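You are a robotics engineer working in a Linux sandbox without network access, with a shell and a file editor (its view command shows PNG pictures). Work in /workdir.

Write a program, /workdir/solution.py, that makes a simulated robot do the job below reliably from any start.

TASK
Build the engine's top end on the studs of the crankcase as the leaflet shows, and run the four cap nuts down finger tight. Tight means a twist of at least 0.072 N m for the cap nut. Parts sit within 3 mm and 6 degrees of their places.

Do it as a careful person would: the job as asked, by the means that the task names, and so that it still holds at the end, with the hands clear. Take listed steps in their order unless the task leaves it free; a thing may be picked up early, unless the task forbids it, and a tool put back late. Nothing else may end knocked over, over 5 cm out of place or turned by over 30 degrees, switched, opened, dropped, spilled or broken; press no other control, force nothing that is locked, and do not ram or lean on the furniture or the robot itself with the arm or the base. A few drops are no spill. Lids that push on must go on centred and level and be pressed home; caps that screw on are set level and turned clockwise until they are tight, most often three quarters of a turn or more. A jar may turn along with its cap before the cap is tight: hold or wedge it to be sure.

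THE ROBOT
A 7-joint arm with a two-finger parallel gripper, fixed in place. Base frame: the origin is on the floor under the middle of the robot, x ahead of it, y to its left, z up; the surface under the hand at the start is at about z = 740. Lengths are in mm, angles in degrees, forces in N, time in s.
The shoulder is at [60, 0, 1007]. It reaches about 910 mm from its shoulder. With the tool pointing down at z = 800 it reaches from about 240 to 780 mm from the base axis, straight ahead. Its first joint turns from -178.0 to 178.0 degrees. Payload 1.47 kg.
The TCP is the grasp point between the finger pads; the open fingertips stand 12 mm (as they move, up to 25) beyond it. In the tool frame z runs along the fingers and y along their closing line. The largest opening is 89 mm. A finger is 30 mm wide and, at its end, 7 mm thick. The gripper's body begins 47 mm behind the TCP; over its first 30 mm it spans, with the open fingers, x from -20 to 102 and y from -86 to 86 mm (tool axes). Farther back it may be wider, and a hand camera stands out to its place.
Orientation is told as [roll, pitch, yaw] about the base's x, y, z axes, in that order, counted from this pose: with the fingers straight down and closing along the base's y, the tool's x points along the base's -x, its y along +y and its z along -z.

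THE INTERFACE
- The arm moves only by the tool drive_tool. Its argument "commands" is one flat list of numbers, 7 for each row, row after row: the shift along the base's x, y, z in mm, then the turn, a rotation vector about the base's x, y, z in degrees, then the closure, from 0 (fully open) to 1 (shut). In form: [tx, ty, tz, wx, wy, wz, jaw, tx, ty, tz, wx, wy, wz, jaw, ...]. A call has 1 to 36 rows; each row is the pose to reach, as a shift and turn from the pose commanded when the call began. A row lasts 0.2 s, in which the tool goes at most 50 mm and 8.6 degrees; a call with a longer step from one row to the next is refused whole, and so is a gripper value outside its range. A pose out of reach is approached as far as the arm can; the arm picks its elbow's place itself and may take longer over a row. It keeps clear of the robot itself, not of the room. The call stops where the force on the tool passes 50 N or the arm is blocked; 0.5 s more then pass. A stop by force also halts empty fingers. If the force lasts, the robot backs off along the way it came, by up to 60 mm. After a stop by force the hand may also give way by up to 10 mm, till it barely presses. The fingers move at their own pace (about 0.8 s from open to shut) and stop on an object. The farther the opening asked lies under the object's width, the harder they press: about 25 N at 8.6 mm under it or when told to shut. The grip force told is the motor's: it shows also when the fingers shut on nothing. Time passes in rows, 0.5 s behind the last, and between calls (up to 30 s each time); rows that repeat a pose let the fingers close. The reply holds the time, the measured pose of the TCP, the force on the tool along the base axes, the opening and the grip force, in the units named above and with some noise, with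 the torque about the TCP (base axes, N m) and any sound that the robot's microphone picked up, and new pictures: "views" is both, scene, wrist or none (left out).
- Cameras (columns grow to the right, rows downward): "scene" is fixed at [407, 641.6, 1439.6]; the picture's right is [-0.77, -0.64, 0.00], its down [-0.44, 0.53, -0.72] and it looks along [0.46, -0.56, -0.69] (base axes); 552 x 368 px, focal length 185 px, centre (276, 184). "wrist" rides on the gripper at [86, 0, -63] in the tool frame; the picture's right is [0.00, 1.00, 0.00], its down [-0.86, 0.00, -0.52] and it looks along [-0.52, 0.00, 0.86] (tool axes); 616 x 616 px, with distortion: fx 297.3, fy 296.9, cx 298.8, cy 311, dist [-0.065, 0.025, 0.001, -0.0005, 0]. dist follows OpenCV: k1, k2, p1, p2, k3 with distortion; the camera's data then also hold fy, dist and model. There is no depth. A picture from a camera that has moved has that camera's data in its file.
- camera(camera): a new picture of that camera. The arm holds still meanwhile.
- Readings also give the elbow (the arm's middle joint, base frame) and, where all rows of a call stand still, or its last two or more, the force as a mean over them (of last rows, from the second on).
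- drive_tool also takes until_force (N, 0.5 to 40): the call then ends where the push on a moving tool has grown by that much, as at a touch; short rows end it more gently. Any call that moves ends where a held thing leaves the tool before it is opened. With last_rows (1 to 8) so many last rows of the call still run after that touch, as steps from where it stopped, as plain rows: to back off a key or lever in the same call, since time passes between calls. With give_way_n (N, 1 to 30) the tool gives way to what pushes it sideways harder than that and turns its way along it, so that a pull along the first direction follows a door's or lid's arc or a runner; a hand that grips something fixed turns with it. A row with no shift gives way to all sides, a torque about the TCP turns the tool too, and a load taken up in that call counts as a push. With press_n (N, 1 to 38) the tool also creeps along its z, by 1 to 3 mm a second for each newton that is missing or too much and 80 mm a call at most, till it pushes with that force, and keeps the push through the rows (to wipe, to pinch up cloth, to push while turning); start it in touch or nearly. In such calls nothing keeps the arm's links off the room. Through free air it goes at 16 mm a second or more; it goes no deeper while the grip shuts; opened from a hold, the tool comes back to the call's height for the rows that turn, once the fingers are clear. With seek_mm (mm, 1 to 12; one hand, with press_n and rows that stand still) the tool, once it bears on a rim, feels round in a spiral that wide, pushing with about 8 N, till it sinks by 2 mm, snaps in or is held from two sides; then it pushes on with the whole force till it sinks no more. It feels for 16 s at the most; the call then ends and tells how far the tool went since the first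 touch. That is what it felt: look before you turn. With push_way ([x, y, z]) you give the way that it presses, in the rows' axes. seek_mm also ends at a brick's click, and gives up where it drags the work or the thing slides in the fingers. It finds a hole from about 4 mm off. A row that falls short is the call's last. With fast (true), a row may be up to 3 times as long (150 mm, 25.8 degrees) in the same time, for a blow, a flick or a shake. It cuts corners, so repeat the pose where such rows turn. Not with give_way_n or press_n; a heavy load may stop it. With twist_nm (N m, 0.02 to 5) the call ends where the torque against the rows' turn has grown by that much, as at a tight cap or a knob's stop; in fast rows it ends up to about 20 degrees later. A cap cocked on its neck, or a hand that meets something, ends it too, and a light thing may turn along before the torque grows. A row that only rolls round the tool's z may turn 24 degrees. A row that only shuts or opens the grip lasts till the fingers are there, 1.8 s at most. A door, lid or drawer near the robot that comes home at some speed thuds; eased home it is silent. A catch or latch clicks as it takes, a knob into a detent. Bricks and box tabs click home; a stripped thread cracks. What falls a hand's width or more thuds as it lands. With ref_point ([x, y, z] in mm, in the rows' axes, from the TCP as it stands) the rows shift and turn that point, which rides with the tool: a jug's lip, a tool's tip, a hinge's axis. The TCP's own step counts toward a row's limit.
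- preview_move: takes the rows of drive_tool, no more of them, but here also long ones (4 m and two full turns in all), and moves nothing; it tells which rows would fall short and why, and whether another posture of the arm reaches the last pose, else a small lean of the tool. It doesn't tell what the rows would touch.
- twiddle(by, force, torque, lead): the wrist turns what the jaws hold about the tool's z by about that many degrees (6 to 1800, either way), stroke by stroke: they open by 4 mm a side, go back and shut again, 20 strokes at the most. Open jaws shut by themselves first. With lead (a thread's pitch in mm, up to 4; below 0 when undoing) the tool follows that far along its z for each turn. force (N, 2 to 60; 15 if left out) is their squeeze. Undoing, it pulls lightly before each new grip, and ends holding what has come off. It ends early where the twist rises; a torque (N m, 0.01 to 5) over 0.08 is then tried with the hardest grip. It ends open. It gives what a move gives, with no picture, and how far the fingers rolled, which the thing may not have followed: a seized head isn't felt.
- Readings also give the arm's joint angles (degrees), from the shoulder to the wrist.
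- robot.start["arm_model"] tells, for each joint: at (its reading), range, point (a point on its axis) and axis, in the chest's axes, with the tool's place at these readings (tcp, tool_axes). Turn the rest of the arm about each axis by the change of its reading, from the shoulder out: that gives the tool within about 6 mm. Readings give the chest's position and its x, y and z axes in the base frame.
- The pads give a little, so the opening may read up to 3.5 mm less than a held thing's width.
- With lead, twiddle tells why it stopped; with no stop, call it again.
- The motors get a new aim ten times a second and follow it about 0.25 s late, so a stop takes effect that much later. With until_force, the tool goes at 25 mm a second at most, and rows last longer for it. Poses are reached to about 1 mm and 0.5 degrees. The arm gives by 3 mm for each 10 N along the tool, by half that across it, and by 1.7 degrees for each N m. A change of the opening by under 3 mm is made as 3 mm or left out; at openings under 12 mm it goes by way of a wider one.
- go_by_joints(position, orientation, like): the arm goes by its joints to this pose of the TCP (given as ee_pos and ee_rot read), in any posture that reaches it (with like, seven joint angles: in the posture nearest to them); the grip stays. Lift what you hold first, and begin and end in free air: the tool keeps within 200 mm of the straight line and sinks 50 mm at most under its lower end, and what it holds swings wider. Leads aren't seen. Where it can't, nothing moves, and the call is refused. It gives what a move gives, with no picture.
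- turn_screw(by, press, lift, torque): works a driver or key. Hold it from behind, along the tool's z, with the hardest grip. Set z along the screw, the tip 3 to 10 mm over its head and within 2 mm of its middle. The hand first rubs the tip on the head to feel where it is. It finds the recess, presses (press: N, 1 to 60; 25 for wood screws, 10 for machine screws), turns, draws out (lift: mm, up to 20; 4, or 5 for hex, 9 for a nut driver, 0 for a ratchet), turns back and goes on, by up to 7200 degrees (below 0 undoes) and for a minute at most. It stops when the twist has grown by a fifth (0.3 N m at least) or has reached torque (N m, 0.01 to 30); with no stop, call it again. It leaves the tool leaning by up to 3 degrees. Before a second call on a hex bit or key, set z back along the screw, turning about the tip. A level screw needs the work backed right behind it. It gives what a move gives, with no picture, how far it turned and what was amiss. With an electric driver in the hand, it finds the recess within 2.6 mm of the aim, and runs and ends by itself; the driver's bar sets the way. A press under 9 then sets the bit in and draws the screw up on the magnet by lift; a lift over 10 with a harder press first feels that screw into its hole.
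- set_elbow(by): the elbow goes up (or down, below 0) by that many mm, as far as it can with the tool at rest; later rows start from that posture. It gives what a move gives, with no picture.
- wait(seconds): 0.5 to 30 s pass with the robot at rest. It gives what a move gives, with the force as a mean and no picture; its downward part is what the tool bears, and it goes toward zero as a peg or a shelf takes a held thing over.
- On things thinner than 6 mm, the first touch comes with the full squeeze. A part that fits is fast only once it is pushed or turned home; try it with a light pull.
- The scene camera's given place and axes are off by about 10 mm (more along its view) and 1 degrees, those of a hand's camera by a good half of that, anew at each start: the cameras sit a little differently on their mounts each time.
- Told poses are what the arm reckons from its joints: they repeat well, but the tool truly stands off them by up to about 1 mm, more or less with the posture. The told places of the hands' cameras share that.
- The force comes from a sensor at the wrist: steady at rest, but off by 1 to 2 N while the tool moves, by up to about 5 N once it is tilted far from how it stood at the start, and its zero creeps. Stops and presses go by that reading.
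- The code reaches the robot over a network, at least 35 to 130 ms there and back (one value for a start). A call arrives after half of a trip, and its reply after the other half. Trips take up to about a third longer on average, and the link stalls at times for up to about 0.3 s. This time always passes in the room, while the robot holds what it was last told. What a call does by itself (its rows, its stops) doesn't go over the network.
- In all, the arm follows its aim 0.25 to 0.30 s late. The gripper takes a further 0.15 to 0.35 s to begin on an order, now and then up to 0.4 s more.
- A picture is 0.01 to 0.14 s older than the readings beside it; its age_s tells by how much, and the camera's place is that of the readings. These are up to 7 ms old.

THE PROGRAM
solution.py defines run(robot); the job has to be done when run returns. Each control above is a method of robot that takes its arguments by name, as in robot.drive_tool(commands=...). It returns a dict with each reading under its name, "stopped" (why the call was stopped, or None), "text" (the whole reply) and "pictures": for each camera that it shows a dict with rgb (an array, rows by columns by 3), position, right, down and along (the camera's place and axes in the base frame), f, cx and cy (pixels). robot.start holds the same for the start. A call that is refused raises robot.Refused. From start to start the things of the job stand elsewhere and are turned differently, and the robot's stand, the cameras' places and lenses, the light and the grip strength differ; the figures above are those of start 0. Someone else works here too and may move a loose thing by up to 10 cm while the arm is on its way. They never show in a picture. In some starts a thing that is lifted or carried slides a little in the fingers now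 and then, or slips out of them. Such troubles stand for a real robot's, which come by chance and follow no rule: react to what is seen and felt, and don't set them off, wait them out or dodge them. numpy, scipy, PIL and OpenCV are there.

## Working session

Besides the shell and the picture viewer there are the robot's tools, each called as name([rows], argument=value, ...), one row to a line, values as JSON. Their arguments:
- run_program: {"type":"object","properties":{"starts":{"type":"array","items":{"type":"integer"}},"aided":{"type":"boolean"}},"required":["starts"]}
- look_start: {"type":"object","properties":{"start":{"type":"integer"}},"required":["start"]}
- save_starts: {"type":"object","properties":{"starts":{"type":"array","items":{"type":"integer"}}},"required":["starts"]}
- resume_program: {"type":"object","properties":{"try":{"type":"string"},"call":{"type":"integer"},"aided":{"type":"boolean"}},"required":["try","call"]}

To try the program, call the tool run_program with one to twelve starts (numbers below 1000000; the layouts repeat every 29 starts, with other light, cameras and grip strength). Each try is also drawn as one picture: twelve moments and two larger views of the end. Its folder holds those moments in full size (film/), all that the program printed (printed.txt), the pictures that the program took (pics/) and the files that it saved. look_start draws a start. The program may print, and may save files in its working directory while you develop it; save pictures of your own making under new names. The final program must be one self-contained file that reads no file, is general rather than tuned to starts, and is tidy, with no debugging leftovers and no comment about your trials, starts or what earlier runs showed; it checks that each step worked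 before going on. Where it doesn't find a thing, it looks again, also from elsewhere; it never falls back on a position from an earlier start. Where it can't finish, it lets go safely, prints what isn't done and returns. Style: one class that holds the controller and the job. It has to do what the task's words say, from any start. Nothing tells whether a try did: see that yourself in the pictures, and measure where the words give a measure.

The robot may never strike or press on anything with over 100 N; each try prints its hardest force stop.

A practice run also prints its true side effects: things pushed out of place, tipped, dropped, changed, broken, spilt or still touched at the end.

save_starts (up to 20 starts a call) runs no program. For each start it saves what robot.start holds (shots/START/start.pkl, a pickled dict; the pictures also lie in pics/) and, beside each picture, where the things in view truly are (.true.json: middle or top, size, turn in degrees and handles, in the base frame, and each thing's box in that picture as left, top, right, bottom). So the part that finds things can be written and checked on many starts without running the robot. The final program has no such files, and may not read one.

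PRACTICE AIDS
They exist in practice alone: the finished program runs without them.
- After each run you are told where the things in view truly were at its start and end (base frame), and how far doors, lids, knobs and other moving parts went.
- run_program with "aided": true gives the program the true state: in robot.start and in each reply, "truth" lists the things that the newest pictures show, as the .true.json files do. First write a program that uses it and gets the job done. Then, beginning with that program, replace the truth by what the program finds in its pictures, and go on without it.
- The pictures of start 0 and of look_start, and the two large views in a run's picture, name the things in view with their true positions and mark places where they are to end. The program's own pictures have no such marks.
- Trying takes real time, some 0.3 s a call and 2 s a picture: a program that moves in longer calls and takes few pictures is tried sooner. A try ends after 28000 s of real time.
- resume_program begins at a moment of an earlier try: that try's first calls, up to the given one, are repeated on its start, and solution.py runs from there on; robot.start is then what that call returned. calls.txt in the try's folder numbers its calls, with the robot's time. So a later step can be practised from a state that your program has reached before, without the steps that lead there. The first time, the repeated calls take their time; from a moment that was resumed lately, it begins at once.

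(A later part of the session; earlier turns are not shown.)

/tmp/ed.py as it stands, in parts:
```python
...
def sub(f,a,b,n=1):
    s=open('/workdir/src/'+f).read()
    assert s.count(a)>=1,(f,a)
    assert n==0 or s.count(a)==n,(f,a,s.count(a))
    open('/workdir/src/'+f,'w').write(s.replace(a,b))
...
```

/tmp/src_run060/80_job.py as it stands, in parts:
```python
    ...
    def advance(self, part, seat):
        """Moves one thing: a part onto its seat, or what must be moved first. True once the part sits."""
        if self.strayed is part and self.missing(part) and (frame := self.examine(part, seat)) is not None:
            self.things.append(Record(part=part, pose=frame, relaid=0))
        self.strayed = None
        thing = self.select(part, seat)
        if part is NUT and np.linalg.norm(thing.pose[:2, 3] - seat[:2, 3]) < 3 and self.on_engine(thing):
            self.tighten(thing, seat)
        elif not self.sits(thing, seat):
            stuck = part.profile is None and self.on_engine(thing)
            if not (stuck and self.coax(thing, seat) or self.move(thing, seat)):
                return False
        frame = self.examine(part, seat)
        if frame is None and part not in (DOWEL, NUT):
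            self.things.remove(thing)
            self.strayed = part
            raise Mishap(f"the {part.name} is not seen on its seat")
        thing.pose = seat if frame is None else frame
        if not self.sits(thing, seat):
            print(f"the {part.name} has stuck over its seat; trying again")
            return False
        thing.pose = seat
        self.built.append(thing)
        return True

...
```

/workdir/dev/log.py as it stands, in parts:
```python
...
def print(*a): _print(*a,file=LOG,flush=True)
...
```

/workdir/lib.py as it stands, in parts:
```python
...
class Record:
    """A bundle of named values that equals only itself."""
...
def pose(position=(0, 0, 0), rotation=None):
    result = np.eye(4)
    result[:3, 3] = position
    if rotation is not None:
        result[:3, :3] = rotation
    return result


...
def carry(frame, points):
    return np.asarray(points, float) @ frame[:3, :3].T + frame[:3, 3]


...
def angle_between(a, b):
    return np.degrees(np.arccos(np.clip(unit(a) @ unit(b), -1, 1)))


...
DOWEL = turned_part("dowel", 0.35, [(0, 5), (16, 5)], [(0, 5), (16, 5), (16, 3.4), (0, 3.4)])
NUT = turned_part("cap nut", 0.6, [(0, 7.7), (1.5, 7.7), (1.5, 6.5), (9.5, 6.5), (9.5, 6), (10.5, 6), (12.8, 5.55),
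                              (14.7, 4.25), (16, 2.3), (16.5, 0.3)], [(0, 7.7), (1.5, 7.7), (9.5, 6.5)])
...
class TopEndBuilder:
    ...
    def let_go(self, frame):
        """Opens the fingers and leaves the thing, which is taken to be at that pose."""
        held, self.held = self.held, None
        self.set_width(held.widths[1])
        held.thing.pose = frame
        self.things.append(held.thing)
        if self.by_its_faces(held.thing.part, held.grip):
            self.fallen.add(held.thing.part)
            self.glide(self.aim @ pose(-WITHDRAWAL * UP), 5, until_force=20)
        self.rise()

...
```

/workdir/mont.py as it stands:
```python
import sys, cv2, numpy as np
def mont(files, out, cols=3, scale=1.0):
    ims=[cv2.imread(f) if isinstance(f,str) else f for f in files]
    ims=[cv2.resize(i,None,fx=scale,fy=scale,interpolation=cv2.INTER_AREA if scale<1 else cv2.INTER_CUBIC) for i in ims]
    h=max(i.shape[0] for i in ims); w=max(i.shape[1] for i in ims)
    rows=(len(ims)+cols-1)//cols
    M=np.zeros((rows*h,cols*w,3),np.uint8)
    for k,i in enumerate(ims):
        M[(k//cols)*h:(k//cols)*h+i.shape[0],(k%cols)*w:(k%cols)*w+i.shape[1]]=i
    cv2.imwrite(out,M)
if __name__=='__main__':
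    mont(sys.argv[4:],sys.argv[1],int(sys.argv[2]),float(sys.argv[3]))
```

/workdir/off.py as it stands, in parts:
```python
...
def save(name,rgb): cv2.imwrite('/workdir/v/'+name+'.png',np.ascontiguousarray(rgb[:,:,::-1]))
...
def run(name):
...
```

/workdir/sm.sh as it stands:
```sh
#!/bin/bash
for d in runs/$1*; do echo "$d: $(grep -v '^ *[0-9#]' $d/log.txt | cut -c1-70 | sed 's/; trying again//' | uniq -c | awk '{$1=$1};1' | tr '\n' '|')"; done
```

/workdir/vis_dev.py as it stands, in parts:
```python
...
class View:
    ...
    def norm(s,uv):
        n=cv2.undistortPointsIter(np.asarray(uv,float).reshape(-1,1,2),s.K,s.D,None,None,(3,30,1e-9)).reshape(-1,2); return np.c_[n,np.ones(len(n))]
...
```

```bash
cd /workdir && ls v | head -50; cat > /tmp/lf.py <<'EOF'
import sys; sys.path.insert(0,'/workdir')
from off import *
best=[]
for d in ('060_start207','060_start209','060_start210','060_start211','060_start219','060_start217'):
    b=run(d)
    for m in b.M:
        v=Record(told=m['told'],lens=m['lens'],dist=m['dist'])
        eye=m['told'][:3,3]+m['told'][:3,:3]@np.zeros(3)
        P=carry(b.area,(0,300,130)); 
        e=m['tool']@pose((86,0,-63)); dvec=P-e[:3,3]; along=m['told'][:3,2]
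        ang=angle_between(dvec,along)
        if ang<38: best.append((np.linalg.norm(dvec)+3*ang,d,m['file']))
for x in sorted(best)[:8]: print(x)
EOF
python3 /tmp/lf.py
```

```text
a.png
b.png
c1.png
c2.png
cc.png
g1.png
g2.png
ly.png
m.png
map0.png
map1.png
map10.png
map12.png
map14.png
map16.png
map17.png
map18.png
map19.png
map2.png
map3.png
map4.png
map5.png
map6.png
map7.png
map8.png
n1.png
st.png
v1.png
v2.png
(np.float64(349.2573311711012), '060_start219', '/workdir/runs/060_start219/pics/489_wrist.png')
(np.float64(352.2886706243771), '060_start219', '/workdir/runs/060_start219/pics/478_wrist.png')
(np.float64(368.6838804866952), '060_start219', '/workdir/runs/060_start219/pics/530_wrist.png')
(np.float64(382.4893233195274), '060_start219', '/workdir/runs/060_start219/pics/326_wrist.png')
(np.float64(385.6972232955029), '060_start211', '/workdir/runs/060_start211/pics/416_wrist.png')
(np.float64(387.171513564652), '060_start219', '/workdir/runs/060_start219/pics/569_wrist.png')
(np.float64(388.99568634209163), '060_start219', '/workdir/runs/060_start219/pics/388_wrist.png')
(np.float64(390.7647214203531), '060_start209', '/workdir/runs/060_start209/pics/033_wrist.png')
```

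```bash
cd /workdir && ls *.png pics* 2>/dev/null | head; ls runs | head -12; ls runs/001*/ runs/002*/ | head -40; find . -name "*leaf*" | head
```

```text
pics:
002_start1
003_start0
004_start0
005_start0
006_start0
007_start3
008_start3
009_start0
009_start18
010_start1
010_start2
010_start3
runs/002_start1/:
pics
./runs/003_start0/leaf2.png
./runs/003_start0/leaf7.png
./runs/003_start0/leaf6.pkl
./runs/003_start0/leaf1.png
./runs/003_start0/leaf_all.png
./runs/003_start0/leaf2.pkl
./runs/003_start0/leaf7.pkl
./runs/003_start0/leaf1.pkl
./runs/003_start0/leaf_all.pkl
./runs/003_start0/leaf4.pklls: cannot access 'runs/001*/': No such file or directory
```

```bash
cd /workdir && ls runs/003_start0/*.png; python3 -c "
from PIL import Image
import glob
fs=sorted(glob.glob('runs/003_start0/leaf[0-9].png'))
print([(f,Image.open(f).size) for f in fs])
Image.open('runs/003_start0/leaf_all.png').resize((1232,1232),Image.LANCZOS).save('v/a.png')"
```

```text
runs/003_start0/film.png
runs/003_start0/leaf0.png
runs/003_start0/leaf1.png
runs/003_start0/leaf2.png
runs/003_start0/leaf3.png
runs/003_start0/leaf4.png
runs/003_start0/leaf5.png
runs/003_start0/leaf6.png
runs/003_start0/leaf7.png
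runs/003_start0/leaf8.png
runs/003_start0/leaf_all.png
[('runs/003_start0/leaf0.png', (616, 616)), ('runs/003_start0/leaf1.png', (616, 616)), ('runs/003_start0/leaf2.png', (616, 616)), ('runs/003_start0/leaf3.png', (616, 616)), ('runs/003_start0/leaf4.png', (616, 616)), ('runs/003_start0/leaf5.png', (616, 616)), ('runs/003_start0/leaf6.png', (616, 616)), ('runs/003_start0/leaf7.png', (616, 616)), ('runs/003_start0/leaf8.png', (616, 616))]
```

View /workdir/v/a.png

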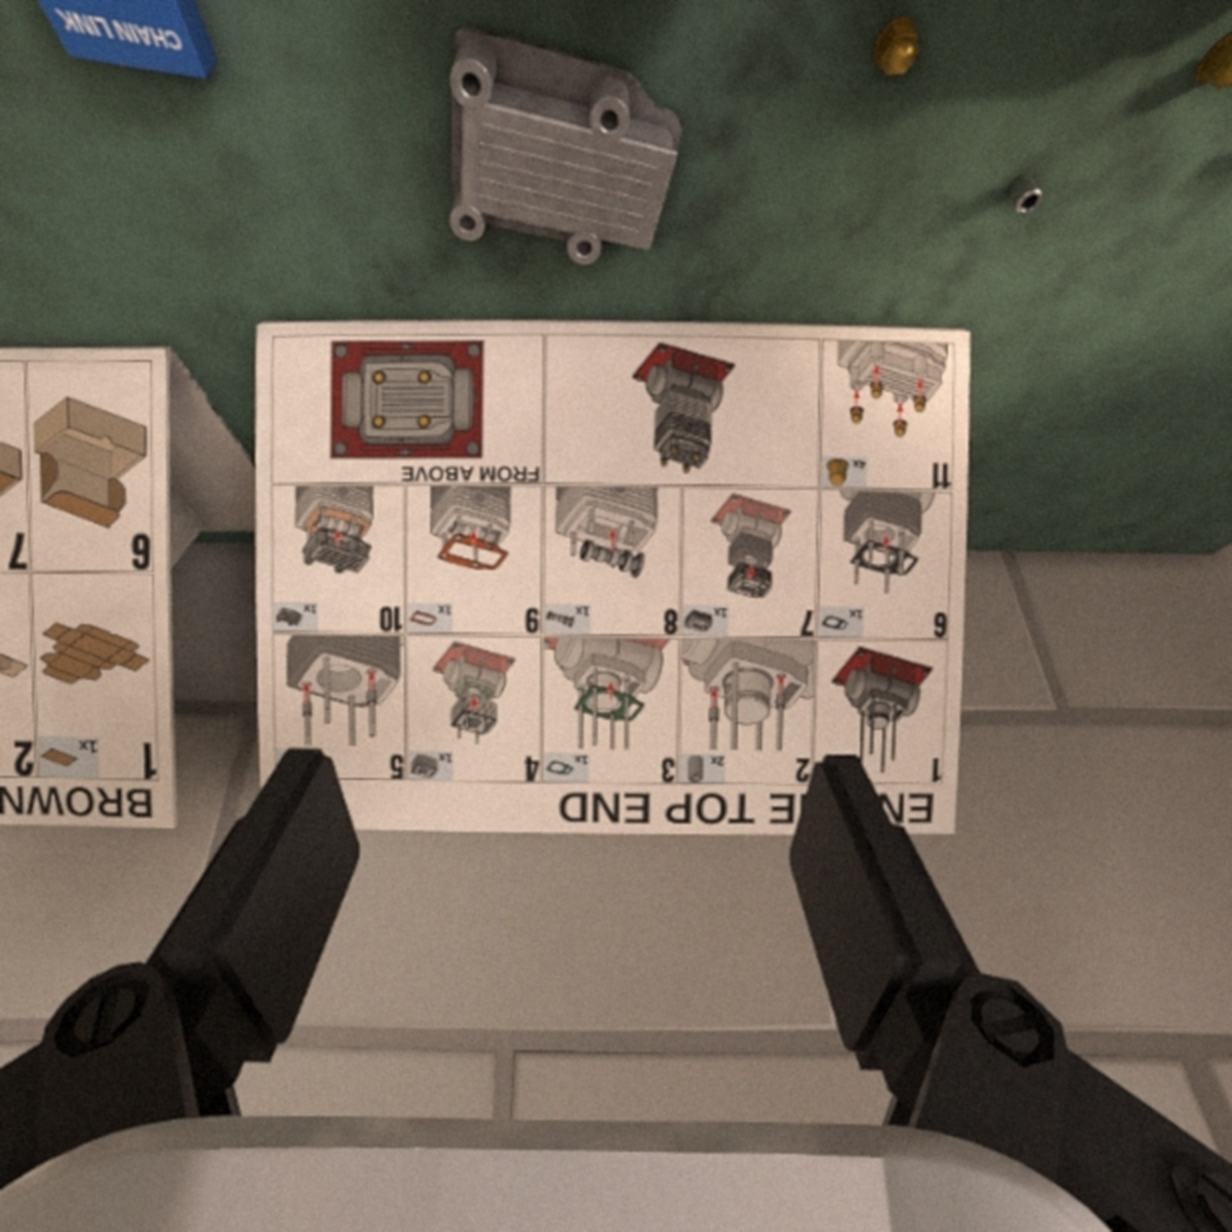

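```bash
cd /workdir && python3 -c "
from PIL import Image
import glob
fs=sorted(glob.glob('runs/003_start0/leaf[0-9].png'))
W=Image.new('RGB',(1230,1230))
for i,f in enumerate(fs): W.paste(Image.open(f).rotate(180).resize((410,410)),(410*(i%3),410*(i//3)))
W.save('v/a.png')"
```

```text
(no output)
```

View /workdir/v/a.png

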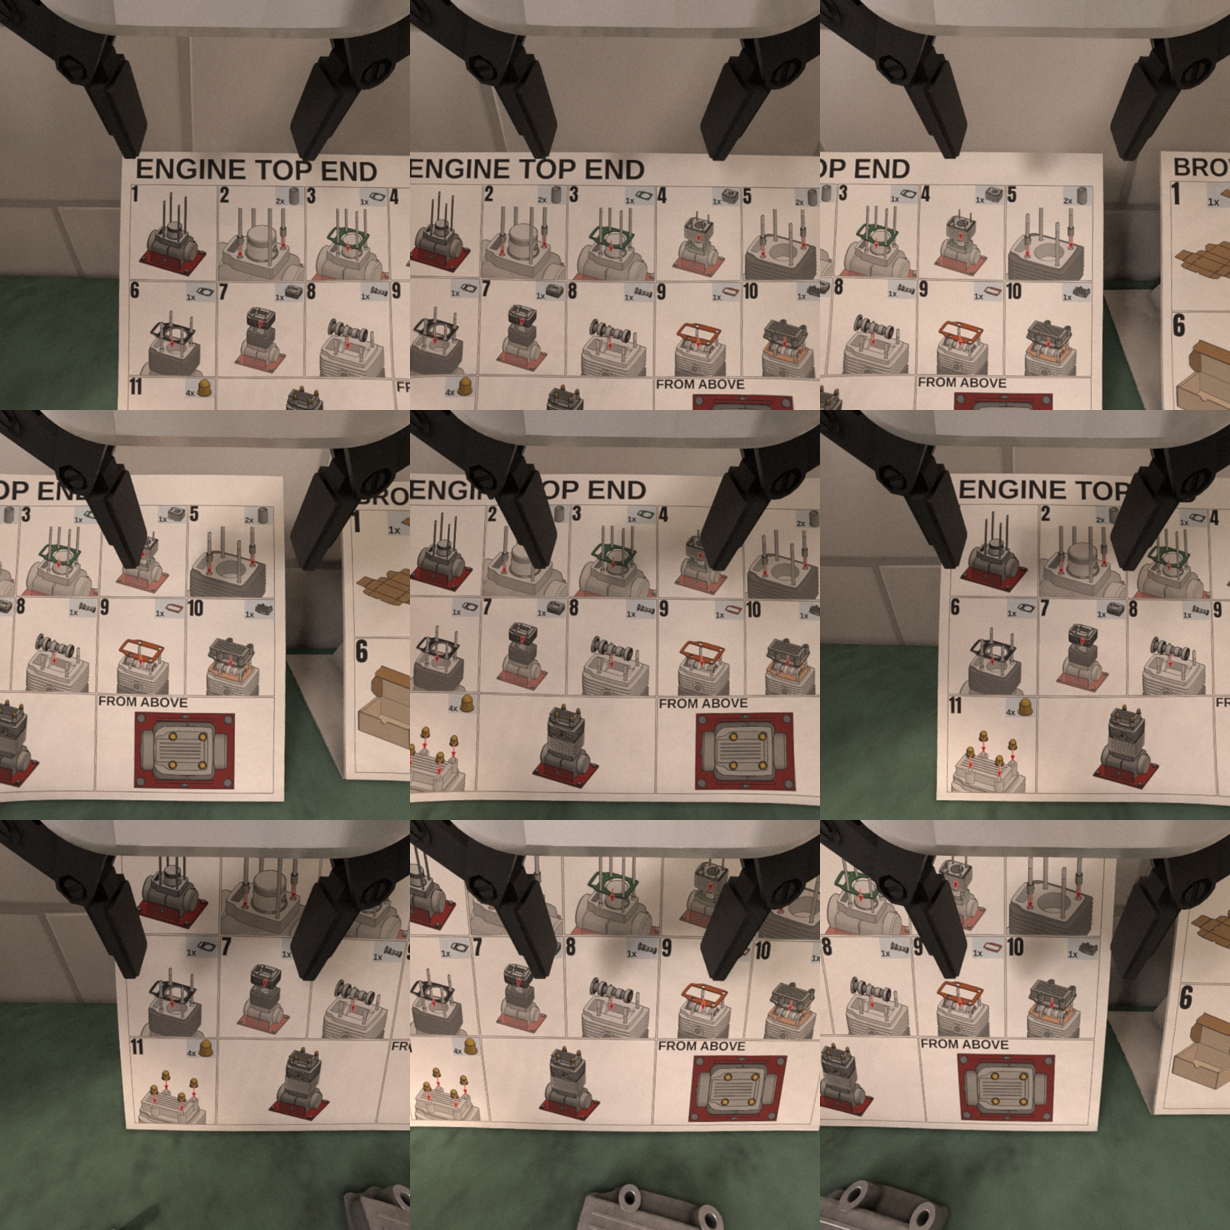

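```bash
cd /workdir && cat > /tmp/e3.py <<'EOF'
import sys; sys.path.insert(0,'/tmp')
from ed import *
sub('80_job.py', "if frame is None and part not in (DOWEL, NUT):", "if frame is None:")
sub('80_job.py', "thing.pose = seat if frame is None else frame", "thing.pose = frame")
EOF
python3 /tmp/e3.py && ./mk.sh log.py && cp -r src /tmp/src_run062
```

```text
(no output)
```

run_program(starts=[233,241,247,250,251,253,258,259,243,235,245])

```text
start 233: the program ran to its end; ended at 3085 s after 1230 calls; force stops 0; side effects: none; picture: runs/062_start233/film.png
truly, at the start (base frame, mm): new cylinder barrel middle [359.0, -423.0, 778.0], turned -6.0 degrees; new cylinder head middle [636.0, -393.0, 766.0], turned -122.0 degrees; finned cam cover middle [668.0, -108.0, 752.0], turned 49.0 degrees; base gasket middle [389.0, 115.0, 753.0], turned -91.0 degrees; fire ring gasket middle [501.0, 114.0, 753.0], turned -91.0 degrees; cover gasket middle [613.0, 112.0, 753.0], turned -91.0 degrees; hollow dowel middle [677.0, -7.0, 748.0], turned -45.0 degrees; hollow dowel middle [451.0, -104.0, 748.0], turned -145.0 degrees; hollow dowel middle [498.0, -400.0, 748.0], turned -20.0 degrees; hollow dowel middle [560.0, -299.0, 748.0], turned 106.0 degrees; new camshaft middle [475.0, -462.0, 755.0], turned -130.0 degrees; cap nut middle [479.0, -214.0, 756.0], turned 78.0 degrees; cap nut middle [606.0, 136.0, 748.0], turned -157.0 degrees; cap nut middle [625.0, -269.0, 748.0], turned 177.0 degrees; cap nut middle [391.0, 193.0, 748.0], turned -8.0 degrees; dowel block middle [380.0, -143.0, 749.0], turned -90.0 degrees
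truly, at the end (base frame, mm): new cylinder barrel middle [530.0, -141.0, 867.0], turned -90.0 degrees; new cylinder head middle [531.0, -142.0, 933.0], turned -90.0 degrees; finned cam cover middle [531.0, -137.0, 972.0], turned -90.0 degrees; cap nut middle [557.0, -178.0, 993.0], turned -5.0 degrees; cap nut middle [503.0, -178.0, 993.0], turned -8.0 degrees; cap nut middle [503.0, -122.0, 993.0], turned -66.0 degrees; cap nut middle [557.0, -122.0, 993.0], turned -52.0 degrees; dowel block middle [380.0, -143.0, 749.0], turned -90.0 degrees; gasket rest middle [501.0, 113.0, 746.0], turned -91.0 degrees; top end leaflet middle [861.0, -308.0, 873.0], turned -90.0 degrees
truly, parts that move: brown mailer left inner wall turns from 90 (shut) to 0 (open) degrees: 0 at the start, 0 to 0 on the way, 0 at the end; brown mailer left wall top turns from 90 (shut) to 0 (open) degrees: 0 at the start, 0 to 0 on the way, 0 at the end; brown mailer left outer wall turns from 90 (shut) to 0 (open) degrees: -0 at the start, -0 to -0 on the way, -0 at the end; brown mailer left front ear turns from 90 (shut) to 0 (open) degrees: -0 at the start, -0 to -0 on the way, -0 at the end; brown mailer left back ear turns from 90 (shut) to 0 (open) degrees: 0 at the start, 0 to 0 on the way, 0 at the end; brown mailer left lid wing turns from 90 (shut) to 0 (open) degrees: 0 at the start, 0 to 0 on the way, 0 at the end

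start 241: the program ran to its end; ended at 2152 s after 656 calls; force stops 0; side effects: top barrel on the floor; picture: runs/062_start241/film.png
truly, at the start (base frame, mm): new cylinder barrel middle [467.0, 164.0, 778.0], turned -134.0 degrees; new cylinder head middle [525.0, 410.0, 766.0], turned -41.0 degrees; finned cam cover middle [628.0, 323.0, 752.0], turned 24.0 degrees; base gasket middle [54.0, 549.0, 753.0], turned -45.0 degrees; fire ring gasket middle [132.0, 629.0, 753.0], turned -45.0 degrees; cover gasket middle [211.0, 709.0, 753.0], turned -45.0 degrees; hollow dowel middle [440.0, 359.0, 748.0], turned 71.0 degrees; hollow dowel middle [208.0, 538.0, 748.0], turned 47.0 degrees; hollow dowel middle [401.0, 728.0, 748.0], turned 124.0 degrees; hollow dowel middle [528.0, 279.0, 748.0], turned -167.0 degrees; new camshaft middle [339.0, 224.0, 755.0], turned -164.0 degrees; cap nut middle [325.0, 610.0, 748.0], turned -23.0 degrees; cap nut middle [-22.0, 553.0, 746.0], turned -60.0 degrees; cap nut middle [208.0, 471.0, 748.0], turned -13.0 degrees; cap nut middle [90.0, 473.0, 748.0], turned 165.0 degrees; gasket rest middle [132.0, 629.0, 746.0], turned -45.0 degrees
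truly, at the end (base frame, mm): new cylinder head middle [525.0, 410.0, 766.0], turned -41.0 degrees; finned cam cover middle [628.0, 323.0, 752.0], turned 24.0 degrees; base gasket middle [330.0, 490.0, 841.0], turned -45.0 degrees; fire ring gasket middle [132.0, 629.0, 753.0], turned -45.0 degrees; cover gasket middle [211.0, 709.0, 753.0], turned -45.0 degrees; hollow dowel middle [301.0, 481.0, 840.0], turned 151.0 degrees; hollow dowel middle [208.0, 538.0, 748.0], turned 47.0 degrees; hollow dowel middle [401.0, 728.0, 748.0], turned 124.0 degrees; new camshaft middle [339.0, 224.0, 755.0], turned -164.0 degrees; cap nut middle [325.0, 610.0, 748.0], turned -23.0 degrees; cap nut middle [208.0, 471.0, 748.0], turned -13.0 degrees; cap nut middle [90.0, 473.0, 748.0], turned 165.0 degrees; dowel block middle [228.0, 380.0, 749.0], turned -45.0 degrees; gasket rest middle [132.0, 629.0, 746.0], turned -45.0 degrees
truly, parts that move: brown mailer left inner wall turns from 90 (shut) to 0 (open) degrees: 0 at the start, 0 to 0 on the way, 0 at the end; brown mailer left wall top turns from 90 (shut) to 0 (open) degrees: 0 at the start, 0 to 0 on the way, 0 at the end; brown mailer left outer wall turns from 90 (shut) to 0 (open) degrees: -0 at the start, -0 to -0 on the way, -0 at the end; brown mailer left front ear turns from 90 (shut) to 0 (open) degrees: -0 at the start, -0 to -0 on the way, -0 at the end; brown mailer left back ear turns from 90 (shut) to 0 (open) degrees: 0 at the start, 0 to 0 on the way, 0 at the end; brown mailer left lid wing turns from 90 (shut) to 0 (open) degrees: 0 at the start, 0 to 0 on the way, 0 at the end

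start 247: the program ran to its end; ended at 2655 s after 1071 calls; force stops 0; side effects: none; picture: runs/062_start247/film.png
truly, at the start (base frame, mm): new cylinder barrel middle [469.0, 74.0, 778.0], turned -47.0 degrees; new cylinder head middle [587.0, 171.0, 766.0], turned -68.0 degrees; finned cam cover middle [702.0, 276.0, 752.0], turned 123.0 degrees; base gasket middle [180.0, 466.0, 753.0], turned -46.0 degrees; fire ring gasket middle [260.0, 544.0, 753.0], turned -46.0 degrees; cover gasket middle [340.0, 623.0, 753.0], turned -46.0 degrees; hollow dowel middle [438.0, 222.0, 748.0], turned -110.0 degrees; new camshaft middle [363.0, 188.0, 767.0], turned -47.0 degrees; cap nut middle [310.0, 412.0, 748.0], turned 123.0 degrees; cap nut middle [502.0, 240.0, 748.0], turned -74.0 degrees; cap nut middle [354.0, 594.0, 748.0], turned 78.0 degrees
truly, at the end (base frame, mm): new cylinder barrel middle [404.0, 345.0, 867.0], turned -45.0 degrees; new cylinder head middle [404.0, 345.0, 933.0], turned -45.0 degrees; finned cam cover middle [402.0, 348.0, 972.0], turned -45.0 degrees; cover gasket middle [402.0, 348.0, 959.0], turned -45.0 degrees; cap nut middle [449.0, 339.0, 993.0], turned -172.0 degrees; cap nut middle [411.0, 301.0, 993.0], turned 1.0 degrees; cap nut middle [409.0, 378.0, 993.0], turned -22.0 degrees; cap nut middle [371.0, 340.0, 993.0], turned -47.0 degrees; dowel block middle [286.0, 236.0, 749.0], turned -50.0 degrees; gasket rest middle [260.0, 544.0, 746.0], turned -46.0 degrees; top end leaflet middle [790.0, 429.0, 873.0], turned -42.0 degrees
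truly, parts that move: brown mailer left inner wall turns from 90 (shut) to 0 (open) degrees: 0 at the start, 0 to 0 on the way, 0 at the end; brown mailer left wall top turns from 90 (shut) to 0 (open) degrees: 0 at the start, 0 to 0 on the way, 0 at the end; brown mailer left outer wall turns from 90 (shut) to 0 (open) degrees: -0 at the start, -0 to -0 on the way, -0 at the end; brown mailer left lid wing turns from 90 (shut) to 0 (open) degrees: 0 at the start, 0 to 0 on the way, 0 at the end; brown mailer left back ear turns from 90 (shut) to 0 (open) degrees: 0 at the start, 0 to 0 on the way, 0 at the end; brown mailer left front ear turns from 90 (shut) to 0 (open) degrees: -0 at the start, -0 to -0 on the way, -0 at the end

start 250: the program ran to its end; ended at 2155 s after 852 calls; force stops 0; side effects: none; picture: runs/062_start250/film.png
truly, at the start (base frame, mm): new cylinder barrel middle [771.0, -242.0, 778.0], turned -47.0 degrees; new cylinder head middle [840.0, -68.0, 766.0], turned -2.0 degrees; finned cam cover middle [767.0, 188.0, 752.0], turned -27.0 degrees; base gasket middle [360.0, 151.0, 753.0], turned -46.0 degrees; fire ring gasket middle [440.0, 229.0, 753.0], turned -46.0 degrees; cover gasket middle [521.0, 307.0, 753.0], turned -46.0 degrees; hollow dowel middle [555.0, -103.0, 748.0], turned -179.0 degrees; hollow dowel middle [506.0, -43.0, 748.0], turned -100.0 degrees; hollow dowel middle [720.0, -172.0, 748.0], turned -128.0 degrees; new camshaft middle [654.0, -37.0, 755.0], turned -48.0 degrees; cap nut middle [545.0, 197.0, 748.0], turned 130.0 degrees; cap nut middle [437.0, 162.0, 748.0], turned -77.0 degrees; cap nut middle [418.0, 274.0, 762.0], turned 168.0 degrees; cap nut middle [665.0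, -155.0, 748.0], turned -118.0 degrees
truly, at the end (base frame, mm): new cylinder barrel middle [652.0, 97.0, 867.0], turned -45.0 degrees; new cylinder head middle [652.0, 98.0, 933.0], turned -45.0 degrees; finned cam cover middle [649.0, 101.0, 972.0], turned -45.0 degrees; cap nut middle [619.0, 93.0, 993.0], turned -21.0 degrees; cap nut middle [657.0, 131.0, 993.0], turned -140.0 degrees; cap nut middle [697.0, 91.0, 993.0], turned -25.0 degrees; cap nut middle [658.0, 53.0, 993.0], turned -150.0 degrees; dowel block middle [546.0, -9.0, 749.0], turned -45.0 degrees; gasket rest middle [441.0, 229.0, 746.0], turned -46.0 degrees
truly, parts that move: brown mailer left inner wall turns from 90 (shut) to 0 (open) degrees: 0 at the start, 0 to 0 on the way, 0 at the end; brown mailer left wall top turns from 90 (shut) to 0 (open) degrees: 0 at the start, 0 to 0 on the way, 0 at the end; brown mailer left outer wall turns from 90 (shut) to 0 (open) degrees: -0 at the start, -0 to -0 on the way, -0 at the end; brown mailer left front ear turns from 90 (shut) to 0 (open) degrees: -0 at the start, -0 to -0 on the way, -0 at the end; brown mailer left lid wing turns from 90 (shut) to 0 (open) degrees: 0 at the start, 0 to 0 on the way, 0 at the end

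start 251: the program ran to its end; ended at 2292 s after 890 calls; force stops 0; side effects: none; picture: runs/062_start251/film.png
truly, at the start (base frame, mm): new cylinder barrel middle [361.0, 260.0, 778.0], turned 29.0 degrees; new cylinder head middle [461.0, 373.0, 766.0], turned -48.0 degrees; finned cam cover middle [511.0, 513.0, 752.0], turned -42.0 degrees; base gasket middle [-14.0, 639.0, 753.0], turned -50.0 degrees; fire ring gasket middle [72.0, 711.0, 753.0], turned -50.0 degrees; cover gasket middle [158.0, 783.0, 753.0], turned -50.0 degrees; hollow dowel middle [407.0, 481.0, 748.0], turned 58.0 degrees; hollow dowel middle [387.0, 458.0, 748.0], turned 84.0 degrees; hollow dowel middle [453.0, 702.0, 748.0], turned 117.0 degrees; hollow dowel middle [348.0, 396.0, 748.0], turned -159.0 degrees; new camshaft middle [341.0, 662.0, 755.0], turned -25.0 degrees; cap nut middle [221.0, 302.0, 748.0], turned -60.0 degrees; spark plug box middle [488.0, 170.0, 750.0], turned 39.0 degrees
truly, at the end (base frame, mm): new cylinder barrel middle [263.0, 557.0, 867.0], turned -45.0 degrees; new cylinder head middle [263.0, 558.0, 933.0], turned -45.0 degrees; finned cam cover middle [260.0, 561.0, 972.0], turned -45.0 degrees; cap nut middle [230.0, 552.0, 993.0], turned -71.0 degrees; cap nut middle [269.0, 513.0, 993.0], turned -8.0 degrees; cap nut middle [268.0, 590.0, 993.0], turned -97.0 degrees; cap nut middle [308.0, 551.0, 993.0], turned 39.0 degrees; dowel block middle [158.0, 450.0, 749.0], turned -45.0 degrees; gasket rest middle [72.0, 711.0, 746.0], turned -50.0 degrees
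truly, parts that move: brown mailer left front ear turns from 90 (shut) to 0 (open) degrees: -0 at the start, -0 to -0 on the way, -0 at the end; brown mailer left inner wall turns from 90 (shut) to 0 (open) degrees: 0 at the start, 0 to 0 on the way, 0 at the end; brown mailer left wall top turns from 90 (shut) to 0 (open) degrees: 0 at the start, 0 to 0 on the way, 0 at the end; brown mailer left outer wall turns from 90 (shut) to 0 (open) degrees: -0 at the start, -0 to -0 on the way, -0 at the end; brown mailer left back ear turns from 90 (shut) to 0 (open) degrees: 0 at the start, 0 to 0 on the way, 0 at the end; brown mailer left lid wing turns from 90 (shut) to 0 (open) degrees: 0 at the start, 0 to 0 on the way, 0 at the end

start 253: the program ran to its end; ended at 2266 s after 898 calls; force stops 0; side effects: none; picture: runs/062_start253/film.png
truly, at the start (base frame, mm): new cylinder barrel middle [572.0, 34.0, 778.0], turned 162.0 degrees; new cylinder head middle [722.0, 206.0, 766.0], turned 25.0 degrees; finned cam cover middle [563.0, 462.0, 752.0], turned 49.0 degrees; base gasket middle [236.0, 451.0, 753.0], turned -46.0 degrees; fire ring gasket middle [316.0, 529.0, 753.0], turned -46.0 degrees; cover gasket middle [396.0, 607.0, 753.0], turned -46.0 degrees; hollow dowel middle [311.0, 205.0, 748.0], turned 77.0 degrees; hollow dowel middle [508.0, 135.0, 748.0], turned 8.0 degrees; hollow dowel middle [620.0, 294.0, 748.0], turned 159.0 degrees; new camshaft middle [488.0, 214.0, 768.0], turned 67.0 degrees; cap nut middle [322.0, 592.0, 748.0], turned 149.0 degrees; cap nut middle [121.0, 450.0, 748.0], turned -20.0 degrees
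truly, at the end (base frame, mm): new cylinder barrel middle [475.0, 345.0, 867.0], turned -45.0 degrees; new cylinder head middle [475.0, 345.0, 933.0], turned -45.0 degrees; finned cam cover middle [472.0, 349.0, 972.0], turned -45.0 degrees; cover gasket middle [472.0, 348.0, 959.0], turned -45.0 degrees; cap nut middle [442.0, 340.0, 993.0], turned -21.0 degrees; cap nut middle [482.0, 301.0, 993.0], turned -115.0 degrees; cap nut middle [520.0, 339.0, 993.0], turned -21.0 degrees; cap nut middle [480.0, 378.0, 993.0], turned -36.0 degrees; dowel block middle [371.0, 246.0, 749.0], turned -44.0 degrees; gasket rest middle [316.0, 529.0, 746.0], turned -46.0 degrees; top end leaflet middle [862.0, 408.0, 873.0], turned -45.0 degrees
truly, parts that move: brown mailer left inner wall turns from 90 (shut) to 0 (open) degrees: 0 at the start, 0 to 0 on the way, 0 at the end; brown mailer left outer wall turns from 90 (shut) to 0 (open) degrees: -0 at the start, -0 to -0 on the way, -0 at the end; brown mailer left wall top turns from 90 (shut) to 0 (open) degrees: 0 at the start, 0 to 0 on the way, 0 at the end; brown mailer left back ear turns from 90 (shut) to 0 (open) degrees: 0 at the start, 0 to 0 on the way, 0 at the end; brown mailer left lid wing turns from 90 (shut) to 0 (open) degrees: 0 at the start, 0 to 0 on the way, 0 at the end

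start 258: the program ran to its end; ended at 3533 s after 1380 calls; force stops 1, the hardest at 50 N; side effects: none; picture: runs/062_start258/film.png
truly, at the start (base frame, mm): new cylinder barrel middle [582.0, 46.0, 778.0], turned 144.0 degrees; new cylinder head middle [608.0, 200.0, 766.0], turned 133.0 degrees; finned cam cover middle [784.0, 229.0, 752.0], turned 14.0 degrees; base gasket middle [239.0, 478.0, 753.0], turned -46.0 degrees; fire ring gasket middle [319.0, 556.0, 753.0], turned -46.0 degrees; cover gasket middle [399.0, 634.0, 753.0], turned -46.0 degrees; hollow dowel middle [201.0, 377.0, 748.0], turned -30.0 degrees; hollow dowel middle [530.0, 497.0, 748.0], turned 23.0 degrees; hollow dowel middle [648.0, 300.0, 748.0], turned -66.0 degrees; hollow dowel middle [685.0, 158.0, 748.0], turned -134.0 degrees; new camshaft middle [414.0, 446.0, 755.0], turned 34.0 degrees; cap nut middle [549.0, 142.0, 748.0], turned -164.0 degrees; cap nut middle [303.0, 555.0, 762.0], turned 45.0 degrees; cap nut middle [425.0, 275.0, 746.0], turned -48.0 degrees; cap nut middle [466.0, 226.0, 746.0], turned -122.0 degrees
truly, at the end (base frame, mm): new cylinder barrel middle [475.0, 345.0, 867.0], turned -46.0 degrees; new cylinder head middle [475.0, 346.0, 933.0], turned -45.0 degrees; finned cam cover middle [471.0, 348.0, 972.0], turned -45.0 degrees; cover gasket middle [472.0, 348.0, 959.0], turned -45.0 degrees; cap nut middle [442.0, 340.0, 993.0], turned -134.0 degrees; cap nut middle [520.0, 339.0, 993.0], turned -120.0 degrees; cap nut middle [480.0, 378.0, 993.0], turned 32.0 degrees; cap nut middle [482.0, 301.0, 993.0], turned -139.0 degrees; dowel block middle [365.0, 232.0, 749.0], turned -47.0 degrees; gasket rest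 middle [320.0, 556.0, 746.0], turned -46.0 degrees
truly, parts that move: brown mailer left inner wall turns from 90 (shut) to 0 (open) degrees: 0 at the start, 0 to 0 on the way, 0 at the end; brown mailer left wall top turns from 90 (shut) to 0 (open) degrees: 0 at the start, 0 to 0 on the way, 0 at the end; brown mailer left outer wall turns from 90 (shut) to 0 (open) degrees: -0 at the start, -0 to -0 on the way, -0 at the end; brown mailer left lid wing turns from 90 (shut) to 0 (open) degrees: 0 at the start, 0 to 0 on the way, 0 at the end; brown mailer left back ear turns from 90 (shut) to 0 (open) degrees: 0 at the start, 0 to 0 on the way, 0 at the end; brown mailer left front ear turns from 90 (shut) to 0 (open) degrees: -0 at the start, -0 to -0 on the way, -0 at the end

start 259: the program ran to its end; ended at 2771 s after 1157 calls; force stops 0; side effects: none; picture: runs/062_start259/film.png
truly, at the start (base frame, mm): new cylinder barrel middle [357.0, 39.0, 778.0], turned -88.0 degrees; new cylinder head middle [483.0, 76.0, 766.0], turned -91.0 degrees; finned cam cover middle [606.0, 98.0, 752.0], turned -19.0 degrees; base gasket middle [371.0, 540.0, 753.0], turned -85.0 degrees; fire ring gasket middle [484.0, 554.0, 753.0], turned -87.0 degrees; cover gasket middle [594.0, 561.0, 753.0], turned -85.0 degrees; hollow dowel middle [657.0, 337.0, 748.0], turned 37.0 degrees; hollow dowel middle [278.0, 136.0, 748.0], turned 100.0 degrees; hollow dowel middle [310.0, 119.0, 748.0], turned 11.0 degrees; new camshaft middle [416.0, 489.0, 763.0], turned -5.0 degrees; cap nut middle [535.0, 537.0, 746.0], turned -84.0 degrees; cap nut middle [551.0, 607.0, 751.0], turned -147.0 degrees; cap nut middle [257.0, 238.0, 748.0],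 turned 93.0 degrees; cap nut middle [425.0, 593.0, 750.0], turned -17.0 degrees; dowel block middle [330.0, 307.0, 749.0], turned -90.0 degrees
truly, at the end (base frame, mm): new cylinder barrel middle [480.0, 308.0, 867.0], turned -91.0 degrees; new cylinder head middle [480.0, 308.0, 933.0], turned -90.0 degrees; finned cam cover middle [481.0, 313.0, 972.0], turned -90.0 degrees; cover gasket middle [481.0, 313.0, 959.0], turned -90.0 degrees; cap nut middle [507.0, 328.0, 993.0], turned 127.0 degrees; cap nut middle [507.0, 272.0, 993.0], turned 146.0 degrees; cap nut middle [453.0, 328.0, 993.0], turned 112.0 degrees; cap nut middle [453.0, 272.0, 993.0], turned 114.0 degrees; dowel block middle [330.0, 307.0, 749.0], turned -90.0 degrees; gasket rest middle [482.0, 551.0, 746.0], turned -85.0 degrees
truly, parts that move: brown mailer left inner wall turns from 90 (shut) to 0 (open) degrees: 0 at the start, 0 to 0 on the way, 0 at the end; brown mailer left lid wing turns from 90 (shut) to 0 (open) degrees: 0 at the start, 0 to 0 on the way, 0 at the end; brown mailer left wall top turns from 90 (shut) to 0 (open) degrees: 0 at the start, 0 to 0 on the way, 0 at the end

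start 243: the program ran to its end; ended at 2302 s after 972 calls; force stops 0; side effects: none; picture: runs/062_start243/film.png
truly, at the start (base frame, mm): new cylinder barrel middle [43.0, -480.0, 778.0], turned -139.0 degrees; new cylinder head middle [212.0, -445.0, 766.0], turned -16.0 degrees; finned cam cover middle [322.0, -563.0, 752.0], turned -39.0 degrees; base gasket middle [399.0, -56.0, 753.0], turned -131.0 degrees; fire ring gasket middle [484.0, -128.0, 753.0], turned -131.0 degrees; cover gasket middle [569.0, -201.0, 753.0], turned -131.0 degrees; hollow dowel middle [515.0, -467.0, 748.0], turned -127.0 degrees; hollow dowel middle [398.0, -465.0, 748.0], turned -154.0 degrees; hollow dowel middle [549.0, -416.0, 748.0], turned 78.0 degrees; hollow dowel middle [442.0, -427.0, 748.0], turned 131.0 degrees; new camshaft middle [486.0, -271.0, 755.0], turned -141.0 degrees; cap nut middle [399.0, -47.0, 748.0], turned -100.0 degrees; cap nut middle [555.0, -181.0, 762.0], turned 134.0 degrees; cap nut middle [244.0, -303.0, 748.0], turned -138.0 degrees; cap nut middle [511.0, -92.0, 762.0], turned 95.0 degrees
truly, at the end (base frame, mm): new cylinder barrel middle [345.0, -334.0, 867.0], turned -135.0 degrees; new cylinder head middle [345.0, -334.0, 933.0], turned -135.0 degrees; finned cam cover middle [348.0, -331.0, 972.0], turned -135.0 degrees; fire ring gasket middle [348.0, -330.0, 906.0], turned -135.0 degrees; cap nut middle [300.0, -340.0, 993.0], turned -134.0 degrees; cap nut middle [340.0, -301.0, 993.0], turned -109.0 degrees; cap nut middle [378.0, -339.0, 993.0], turned -154.0 degrees; cap nut middle [339.0, -378.0, 993.0], turned -170.0 degrees; dowel block middle [238.0, -228.0, 749.0], turned -135.0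 degrees; gasket rest middle [484.0, -129.0, 746.0], turned -130.0 degrees; top end leaflet middle [465.0, -693.0, 873.0], turned -136.0 degrees
truly, parts that move: brown mailer left inner wall turns from 90 (shut) to 0 (open) degrees: 0 at the start, 0 to 0 on the way, 0 at the end; brown mailer left wall top turns from 90 (shut) to 0 (open) degrees: 0 at the start, 0 to 0 on the way, 0 at the end; brown mailer left outer wall turns from 90 (shut) to 0 (open) degrees: -0 at the start, -0 to -0 on the way, -0 at the end; brown mailer left front ear turns from 90 (shut) to 0 (open) degrees: -0 at the start, -0 to -0 on the way, -0 at the end; brown mailer left back ear turns from 90 (shut) to 0 (open) degrees: 0 at the start, 0 to 0 on the way, 0 at the end

start 235: the program ran to its end; ended at 2253 s after 979 calls; force stops 0; side effects: none; picture: runs/062_start235/film.png
truly, at the start (base frame, mm): new cylinder barrel middle [399.0, -169.0, 778.0], turned 101.0 degrees; new cylinder head middle [519.0, -29.0, 766.0], turned -82.0 degrees; finned cam cover middle [647.0, -49.0, 752.0], turned -102.0 degrees; base gasket middle [405.0, 401.0, 753.0], turned -91.0 degrees; fire ring gasket middle [517.0, 398.0, 753.0], turned -91.0 degrees; cover gasket middle [629.0, 395.0, 753.0], turned -91.0 degrees; hollow dowel middle [630.0, 210.0, 748.0], turned 135.0 degrees; hollow dowel middle [334.0, -66.0, 748.0], turned -60.0 degrees; new camshaft middle [568.0, -169.0, 755.0], turned 41.0 degrees; cap nut middle [537.0, 344.0, 761.0], turned -6.0 degrees; cap nut middle [525.0, 412.0, 762.0], turned 142.0 degrees; cap nut middle [378.0, 429.0, 762.0], turned -91.0 degrees; cap nut middle [534.0, 297.0, 748.0], turned 131.0 degrees
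truly, at the end (base frame, mm): new cylinder barrel middle [530.0, 158.0, 867.0], turned -90.0 degrees; new cylinder head middle [531.0, 159.0, 933.0], turned -90.0 degrees; finned cam cover middle [531.0, 163.0, 972.0], turned -90.0 degrees; cover gasket middle [530.0, 163.0, 959.0], turned -90.0 degrees; cap nut middle [557.0, 122.0, 993.0], turned 145.0 degrees; cap nut middle [503.0, 178.0, 993.0], turned -35.0 degrees; cap nut middle [503.0, 122.0, 993.0], turned 82.0 degrees; cap nut middle [557.0, 178.0, 993.0], turned -83.0 degrees; dowel block middle [380.0, 157.0, 749.0], turned -90.0 degrees; gasket rest middle [517.0, 397.0, 746.0], turned -91.0 degrees
truly, parts that move: brown mailer left inner wall turns from 90 (shut) to 0 (open) degrees: 0 at the start, 0 to 0 on the way, 0 at the end; brown mailer left wall top turns from 90 (shut) to 0 (open) degrees: 0 at the start, 0 to 0 on the way, 0 at the end; brown mailer left outer wall turns from 90 (shut) to 0 (open) degrees: -0 at the start, -0 to -0 on the way, -0 at the end; brown mailer left front ear turns from 90 (shut) to 0 (open) degrees: -0 at the start, -0 to -0 on the way, -0 at the end; brown mailer left back ear turns from 90 (shut) to 0 (open) degrees: 0 at the start, 0 to 0 on the way, 0 at the end; brown mailer left lid wing turns from 90 (shut) to 0 (open) degrees: 0 at the start, 0 to 0 on the way, 0 at the end

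start 245: the program ran to its end; ended at 2623 s after 1086 calls; force stops 0; side effects: none; picture: runs/062_start245/film.png
truly, at the start (base frame, mm): new cylinder barrel middle [602.0, 189.0, 778.0], turned -61.0 degrees; new cylinder head middle [719.0, 284.0, 766.0], turned -49.0 degrees; finned cam cover middle [560.0, 452.0, 752.0], turned 122.0 degrees; base gasket middle [127.0, 488.0, 753.0], turned -45.0 degrees; fire ring gasket middle [206.0, 568.0, 753.0], turned -45.0 degrees; cover gasket middle [285.0, 647.0, 753.0], turned -45.0 degrees; hollow dowel middle [460.0, 556.0, 748.0], turned 72.0 degrees; hollow dowel middle [285.0, 496.0, 748.0], turned 33.0 degrees; hollow dowel middle [378.0, 583.0, 748.0], turned 96.0 degrees; hollow dowel middle [554.0, 319.0, 748.0], turned 60.0 degrees; new camshaft middle [216.0, 438.0, 761.0], turned -111.0 degrees; cap nut middle [337.0, 607.0, 755.0], turned -98.0 degrees; cap nut middle [330.0, 519.0, 748.0], turned -60.0 degrees; cap nut middle [346.0, 320.0, 760.0], turned 141.0 degrees; cap nut middle [551.0, 354.0, 746.0], turned -39.0 degrees; dowel block middle [299.0, 309.0, 749.0], turned -45.0 degrees
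truly, at the end (base frame, mm): new cylinder barrel middle [405.0, 416.0, 867.0], turned -46.0 degrees; new cylinder head middle [404.0, 416.0, 933.0], turned -45.0 degrees; finned cam cover middle [402.0, 419.0, 972.0], turned -45.0 degrees; cover gasket middle [401.0, 419.0, 959.0], turned -45.0 degrees; cap nut middle [411.0, 371.0, 993.0], turned -172.0 degrees; cap nut middle [371.0, 411.0, 993.0], turned 84.0 degrees; cap nut middle [449.0, 409.0, 993.0], turned 44.0 degrees; cap nut middle [409.0, 449.0, 993.0], turned 130.0 degrees; dowel block middle [299.0, 309.0, 749.0], turned -45.0 degrees; gasket rest middle [206.0, 568.0, 746.0], turned -45.0 degrees; top end leaflet middle [721.0, 536.0, 873.0], turned -44.0 degrees
truly, parts that move: brown mailer left inner wall turns from 90 (shut) to 0 (open) degrees: 0 at the start, 0 to 0 on the way, 0 at the end; brown mailer left wall top turns from 90 (shut) to 0 (open) degrees: 0 at the start, 0 to 0 on the way, 0 at the end; brown mailer left back ear turns from 90 (shut) to 0 (open) degrees: 0 at the start, 0 to 0 on the way, 0 at the end; brown mailer left lid wing turns from 90 (shut) to 0 (open) degrees: 0 at the start, 0 to 0 on the way, 0 at the end; brown mailer left outer wall turns from 90 (shut) to 0 (open) degrees: -0 at the start, -0 to -0 on the way, -0 at the end; brown mailer left front ear turns from 90 (shut) to 0 (open) degrees: -0 at the start, -0 to -0 on the way, -0 at the end
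```

```bash
cd /workdir; ./sm.sh 062; grep -v "^ *#" runs/062_start241/log.txt | cut -c1-150 | sed -n 18,42p; grep -n "left the\|thud\|sound" runs/062_start241/log.txt | head
```

```text
runs/062_start233: 1 the cap nut has left the fingers|1 the dowel is not where it was seen|1 the dowel has stuck over its seat|1 the dowel may have been moved|1 the camshaft has left the fingers|1 The top end is built and its four cap nuts are tight.|1 real 2792 cpu 362 MB 386|
runs/062_start235: 1 the camshaft has left the fingers|1 The top end is built and its four cap nuts are tight.|1 real 2126 cpu 165 MB 351|
runs/062_start241: 1 the barrel has left the fingers|13 no barrel is in sight|1 Stopped: no barrel is in sight. Not fitted: barrel, dowel, dowel, fire|1 real 2547 cpu 973 MB 388|
runs/062_start243: 1 the dowel may have been moved|1 The top end is built and its four cap nuts are tight.|1 real 2209 cpu 201 MB 365|
runs/062_start245: 1 the camshaft has left the fingers|1 the cap nut has left the fingers|1 the cap nut is not where it was seen|1 the cap nut does not find its stud|1 The top end is built and its four cap nuts are tight.|1 real 2409 cpu 239 MB 330|
runs/062_start247: 1 the dowel has left the fingers|1 the dowel may have been moved|2 the cover has left the fingers|1 The top end is built and its four cap nuts are tight.|1 real 2485 cpu 270 MB 367|
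runs/062_start250: 1 The top end is built and its four cap nuts are tight.|1 real 1960 cpu 155 MB 307|
runs/062_start251: 1 the dowel is not where it was seen|1 the camshaft may have been moved|1 The top end is built and its four cap nuts are tight.|1 real 2168 cpu 212 MB 339|
runs/062_start253: 2 the cap nut has left the fingers|1 The top end is built and its four cap nuts are tight.|1 real 2104 cpu 187 MB 319|
runs/062_start258: 1 something is in the hand's way down|2 the fingers did not get the cap nut|1 the cap nut may have been moved|1 The top end is built and its four cap nuts are tight.|1 real 3168 cpu 497 MB 314|
runs/062_start259: 1 the dowel has left the fingers|1 the cover gasket has left the fingers|1 no cap nut is in sight|1 the cap nut has left the fingers|1 The top end is built and its four cap nuts are tight.|1 real 2535 cpu 247 MB 378|
 224   held w9.7
 230   inspect [0. 0. 0.] [0. 0. 0.] 
 243   lowered to -0.1 [0.  0.1 0.1]
 262   fitted 0.70 [0. 0. 0.] tilt 0.0
 262   examined True 
 262 == base gasket #123 real 530
 275   locate base gasket [-243, -139, 13] r540 moved 0.3 
 275   take base gasket lean 35 roll -1 open 84 cost 3.6 seat 
 290   confirm 0.69 [-0.2  0.2  0.6] 
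 300   held w73.9
 306   inspect [0. 0. 0.] [0. 0. 0.] 
 321   lowered to +0.1 [-0.3  0.5  0.7]
 344   fitted 0.57 [0.4 0.1 0.2] tilt 0.7
 344   examined True 
 344 == barrel #165 real 588
 356   locate barrel [309, -155, 77] r432 moved 0.6 
 356   take barrel lean -1 roll -1 open 37 cost 3.7 seat 
 371   confirm 0.90 [-0.2 -0.7  0.2] 
 380   held w25.6
the barrel has left the fingers; trying again
 441 stock bk0.90 rk0.76 hd0.89 cr0.91 ft0.83 ct0.91 ct0.57 ct0.88 ct0.85 ct0.77 ct0.70 dl0.63 dl0.59
 490 stock bk0.97 rk0.74 hd0.88 cr0.91 ft0.85 ct0.91 ct0.62 ct0.90 ct0.86 ct0.77 ct0.74 dl0.64 dl0.56
 531   fitted 0.38 [ -1.2   0.2 153.6] tilt 2.7
 538   fitted 0.40 [  0.1   0.  155. ] tilt 1.2
 538   fitted 0.37 [1.4 0.2 8.5] tilt 1.1
37:      #188 drive z1103.5 F[-0.2, 0.1, -0.2] w0.0 stopped in row 2: the held thing left the tool; the commanded pose is now the measured one {"joints allow a turn about the tool's z of": [20.0, -320.0], 'heard': 'thud', 'stopped in row 2': 'the held thing left the tool; the commanded pose is now the measured one'}
38:the barrel has left the fingers; trying again
```

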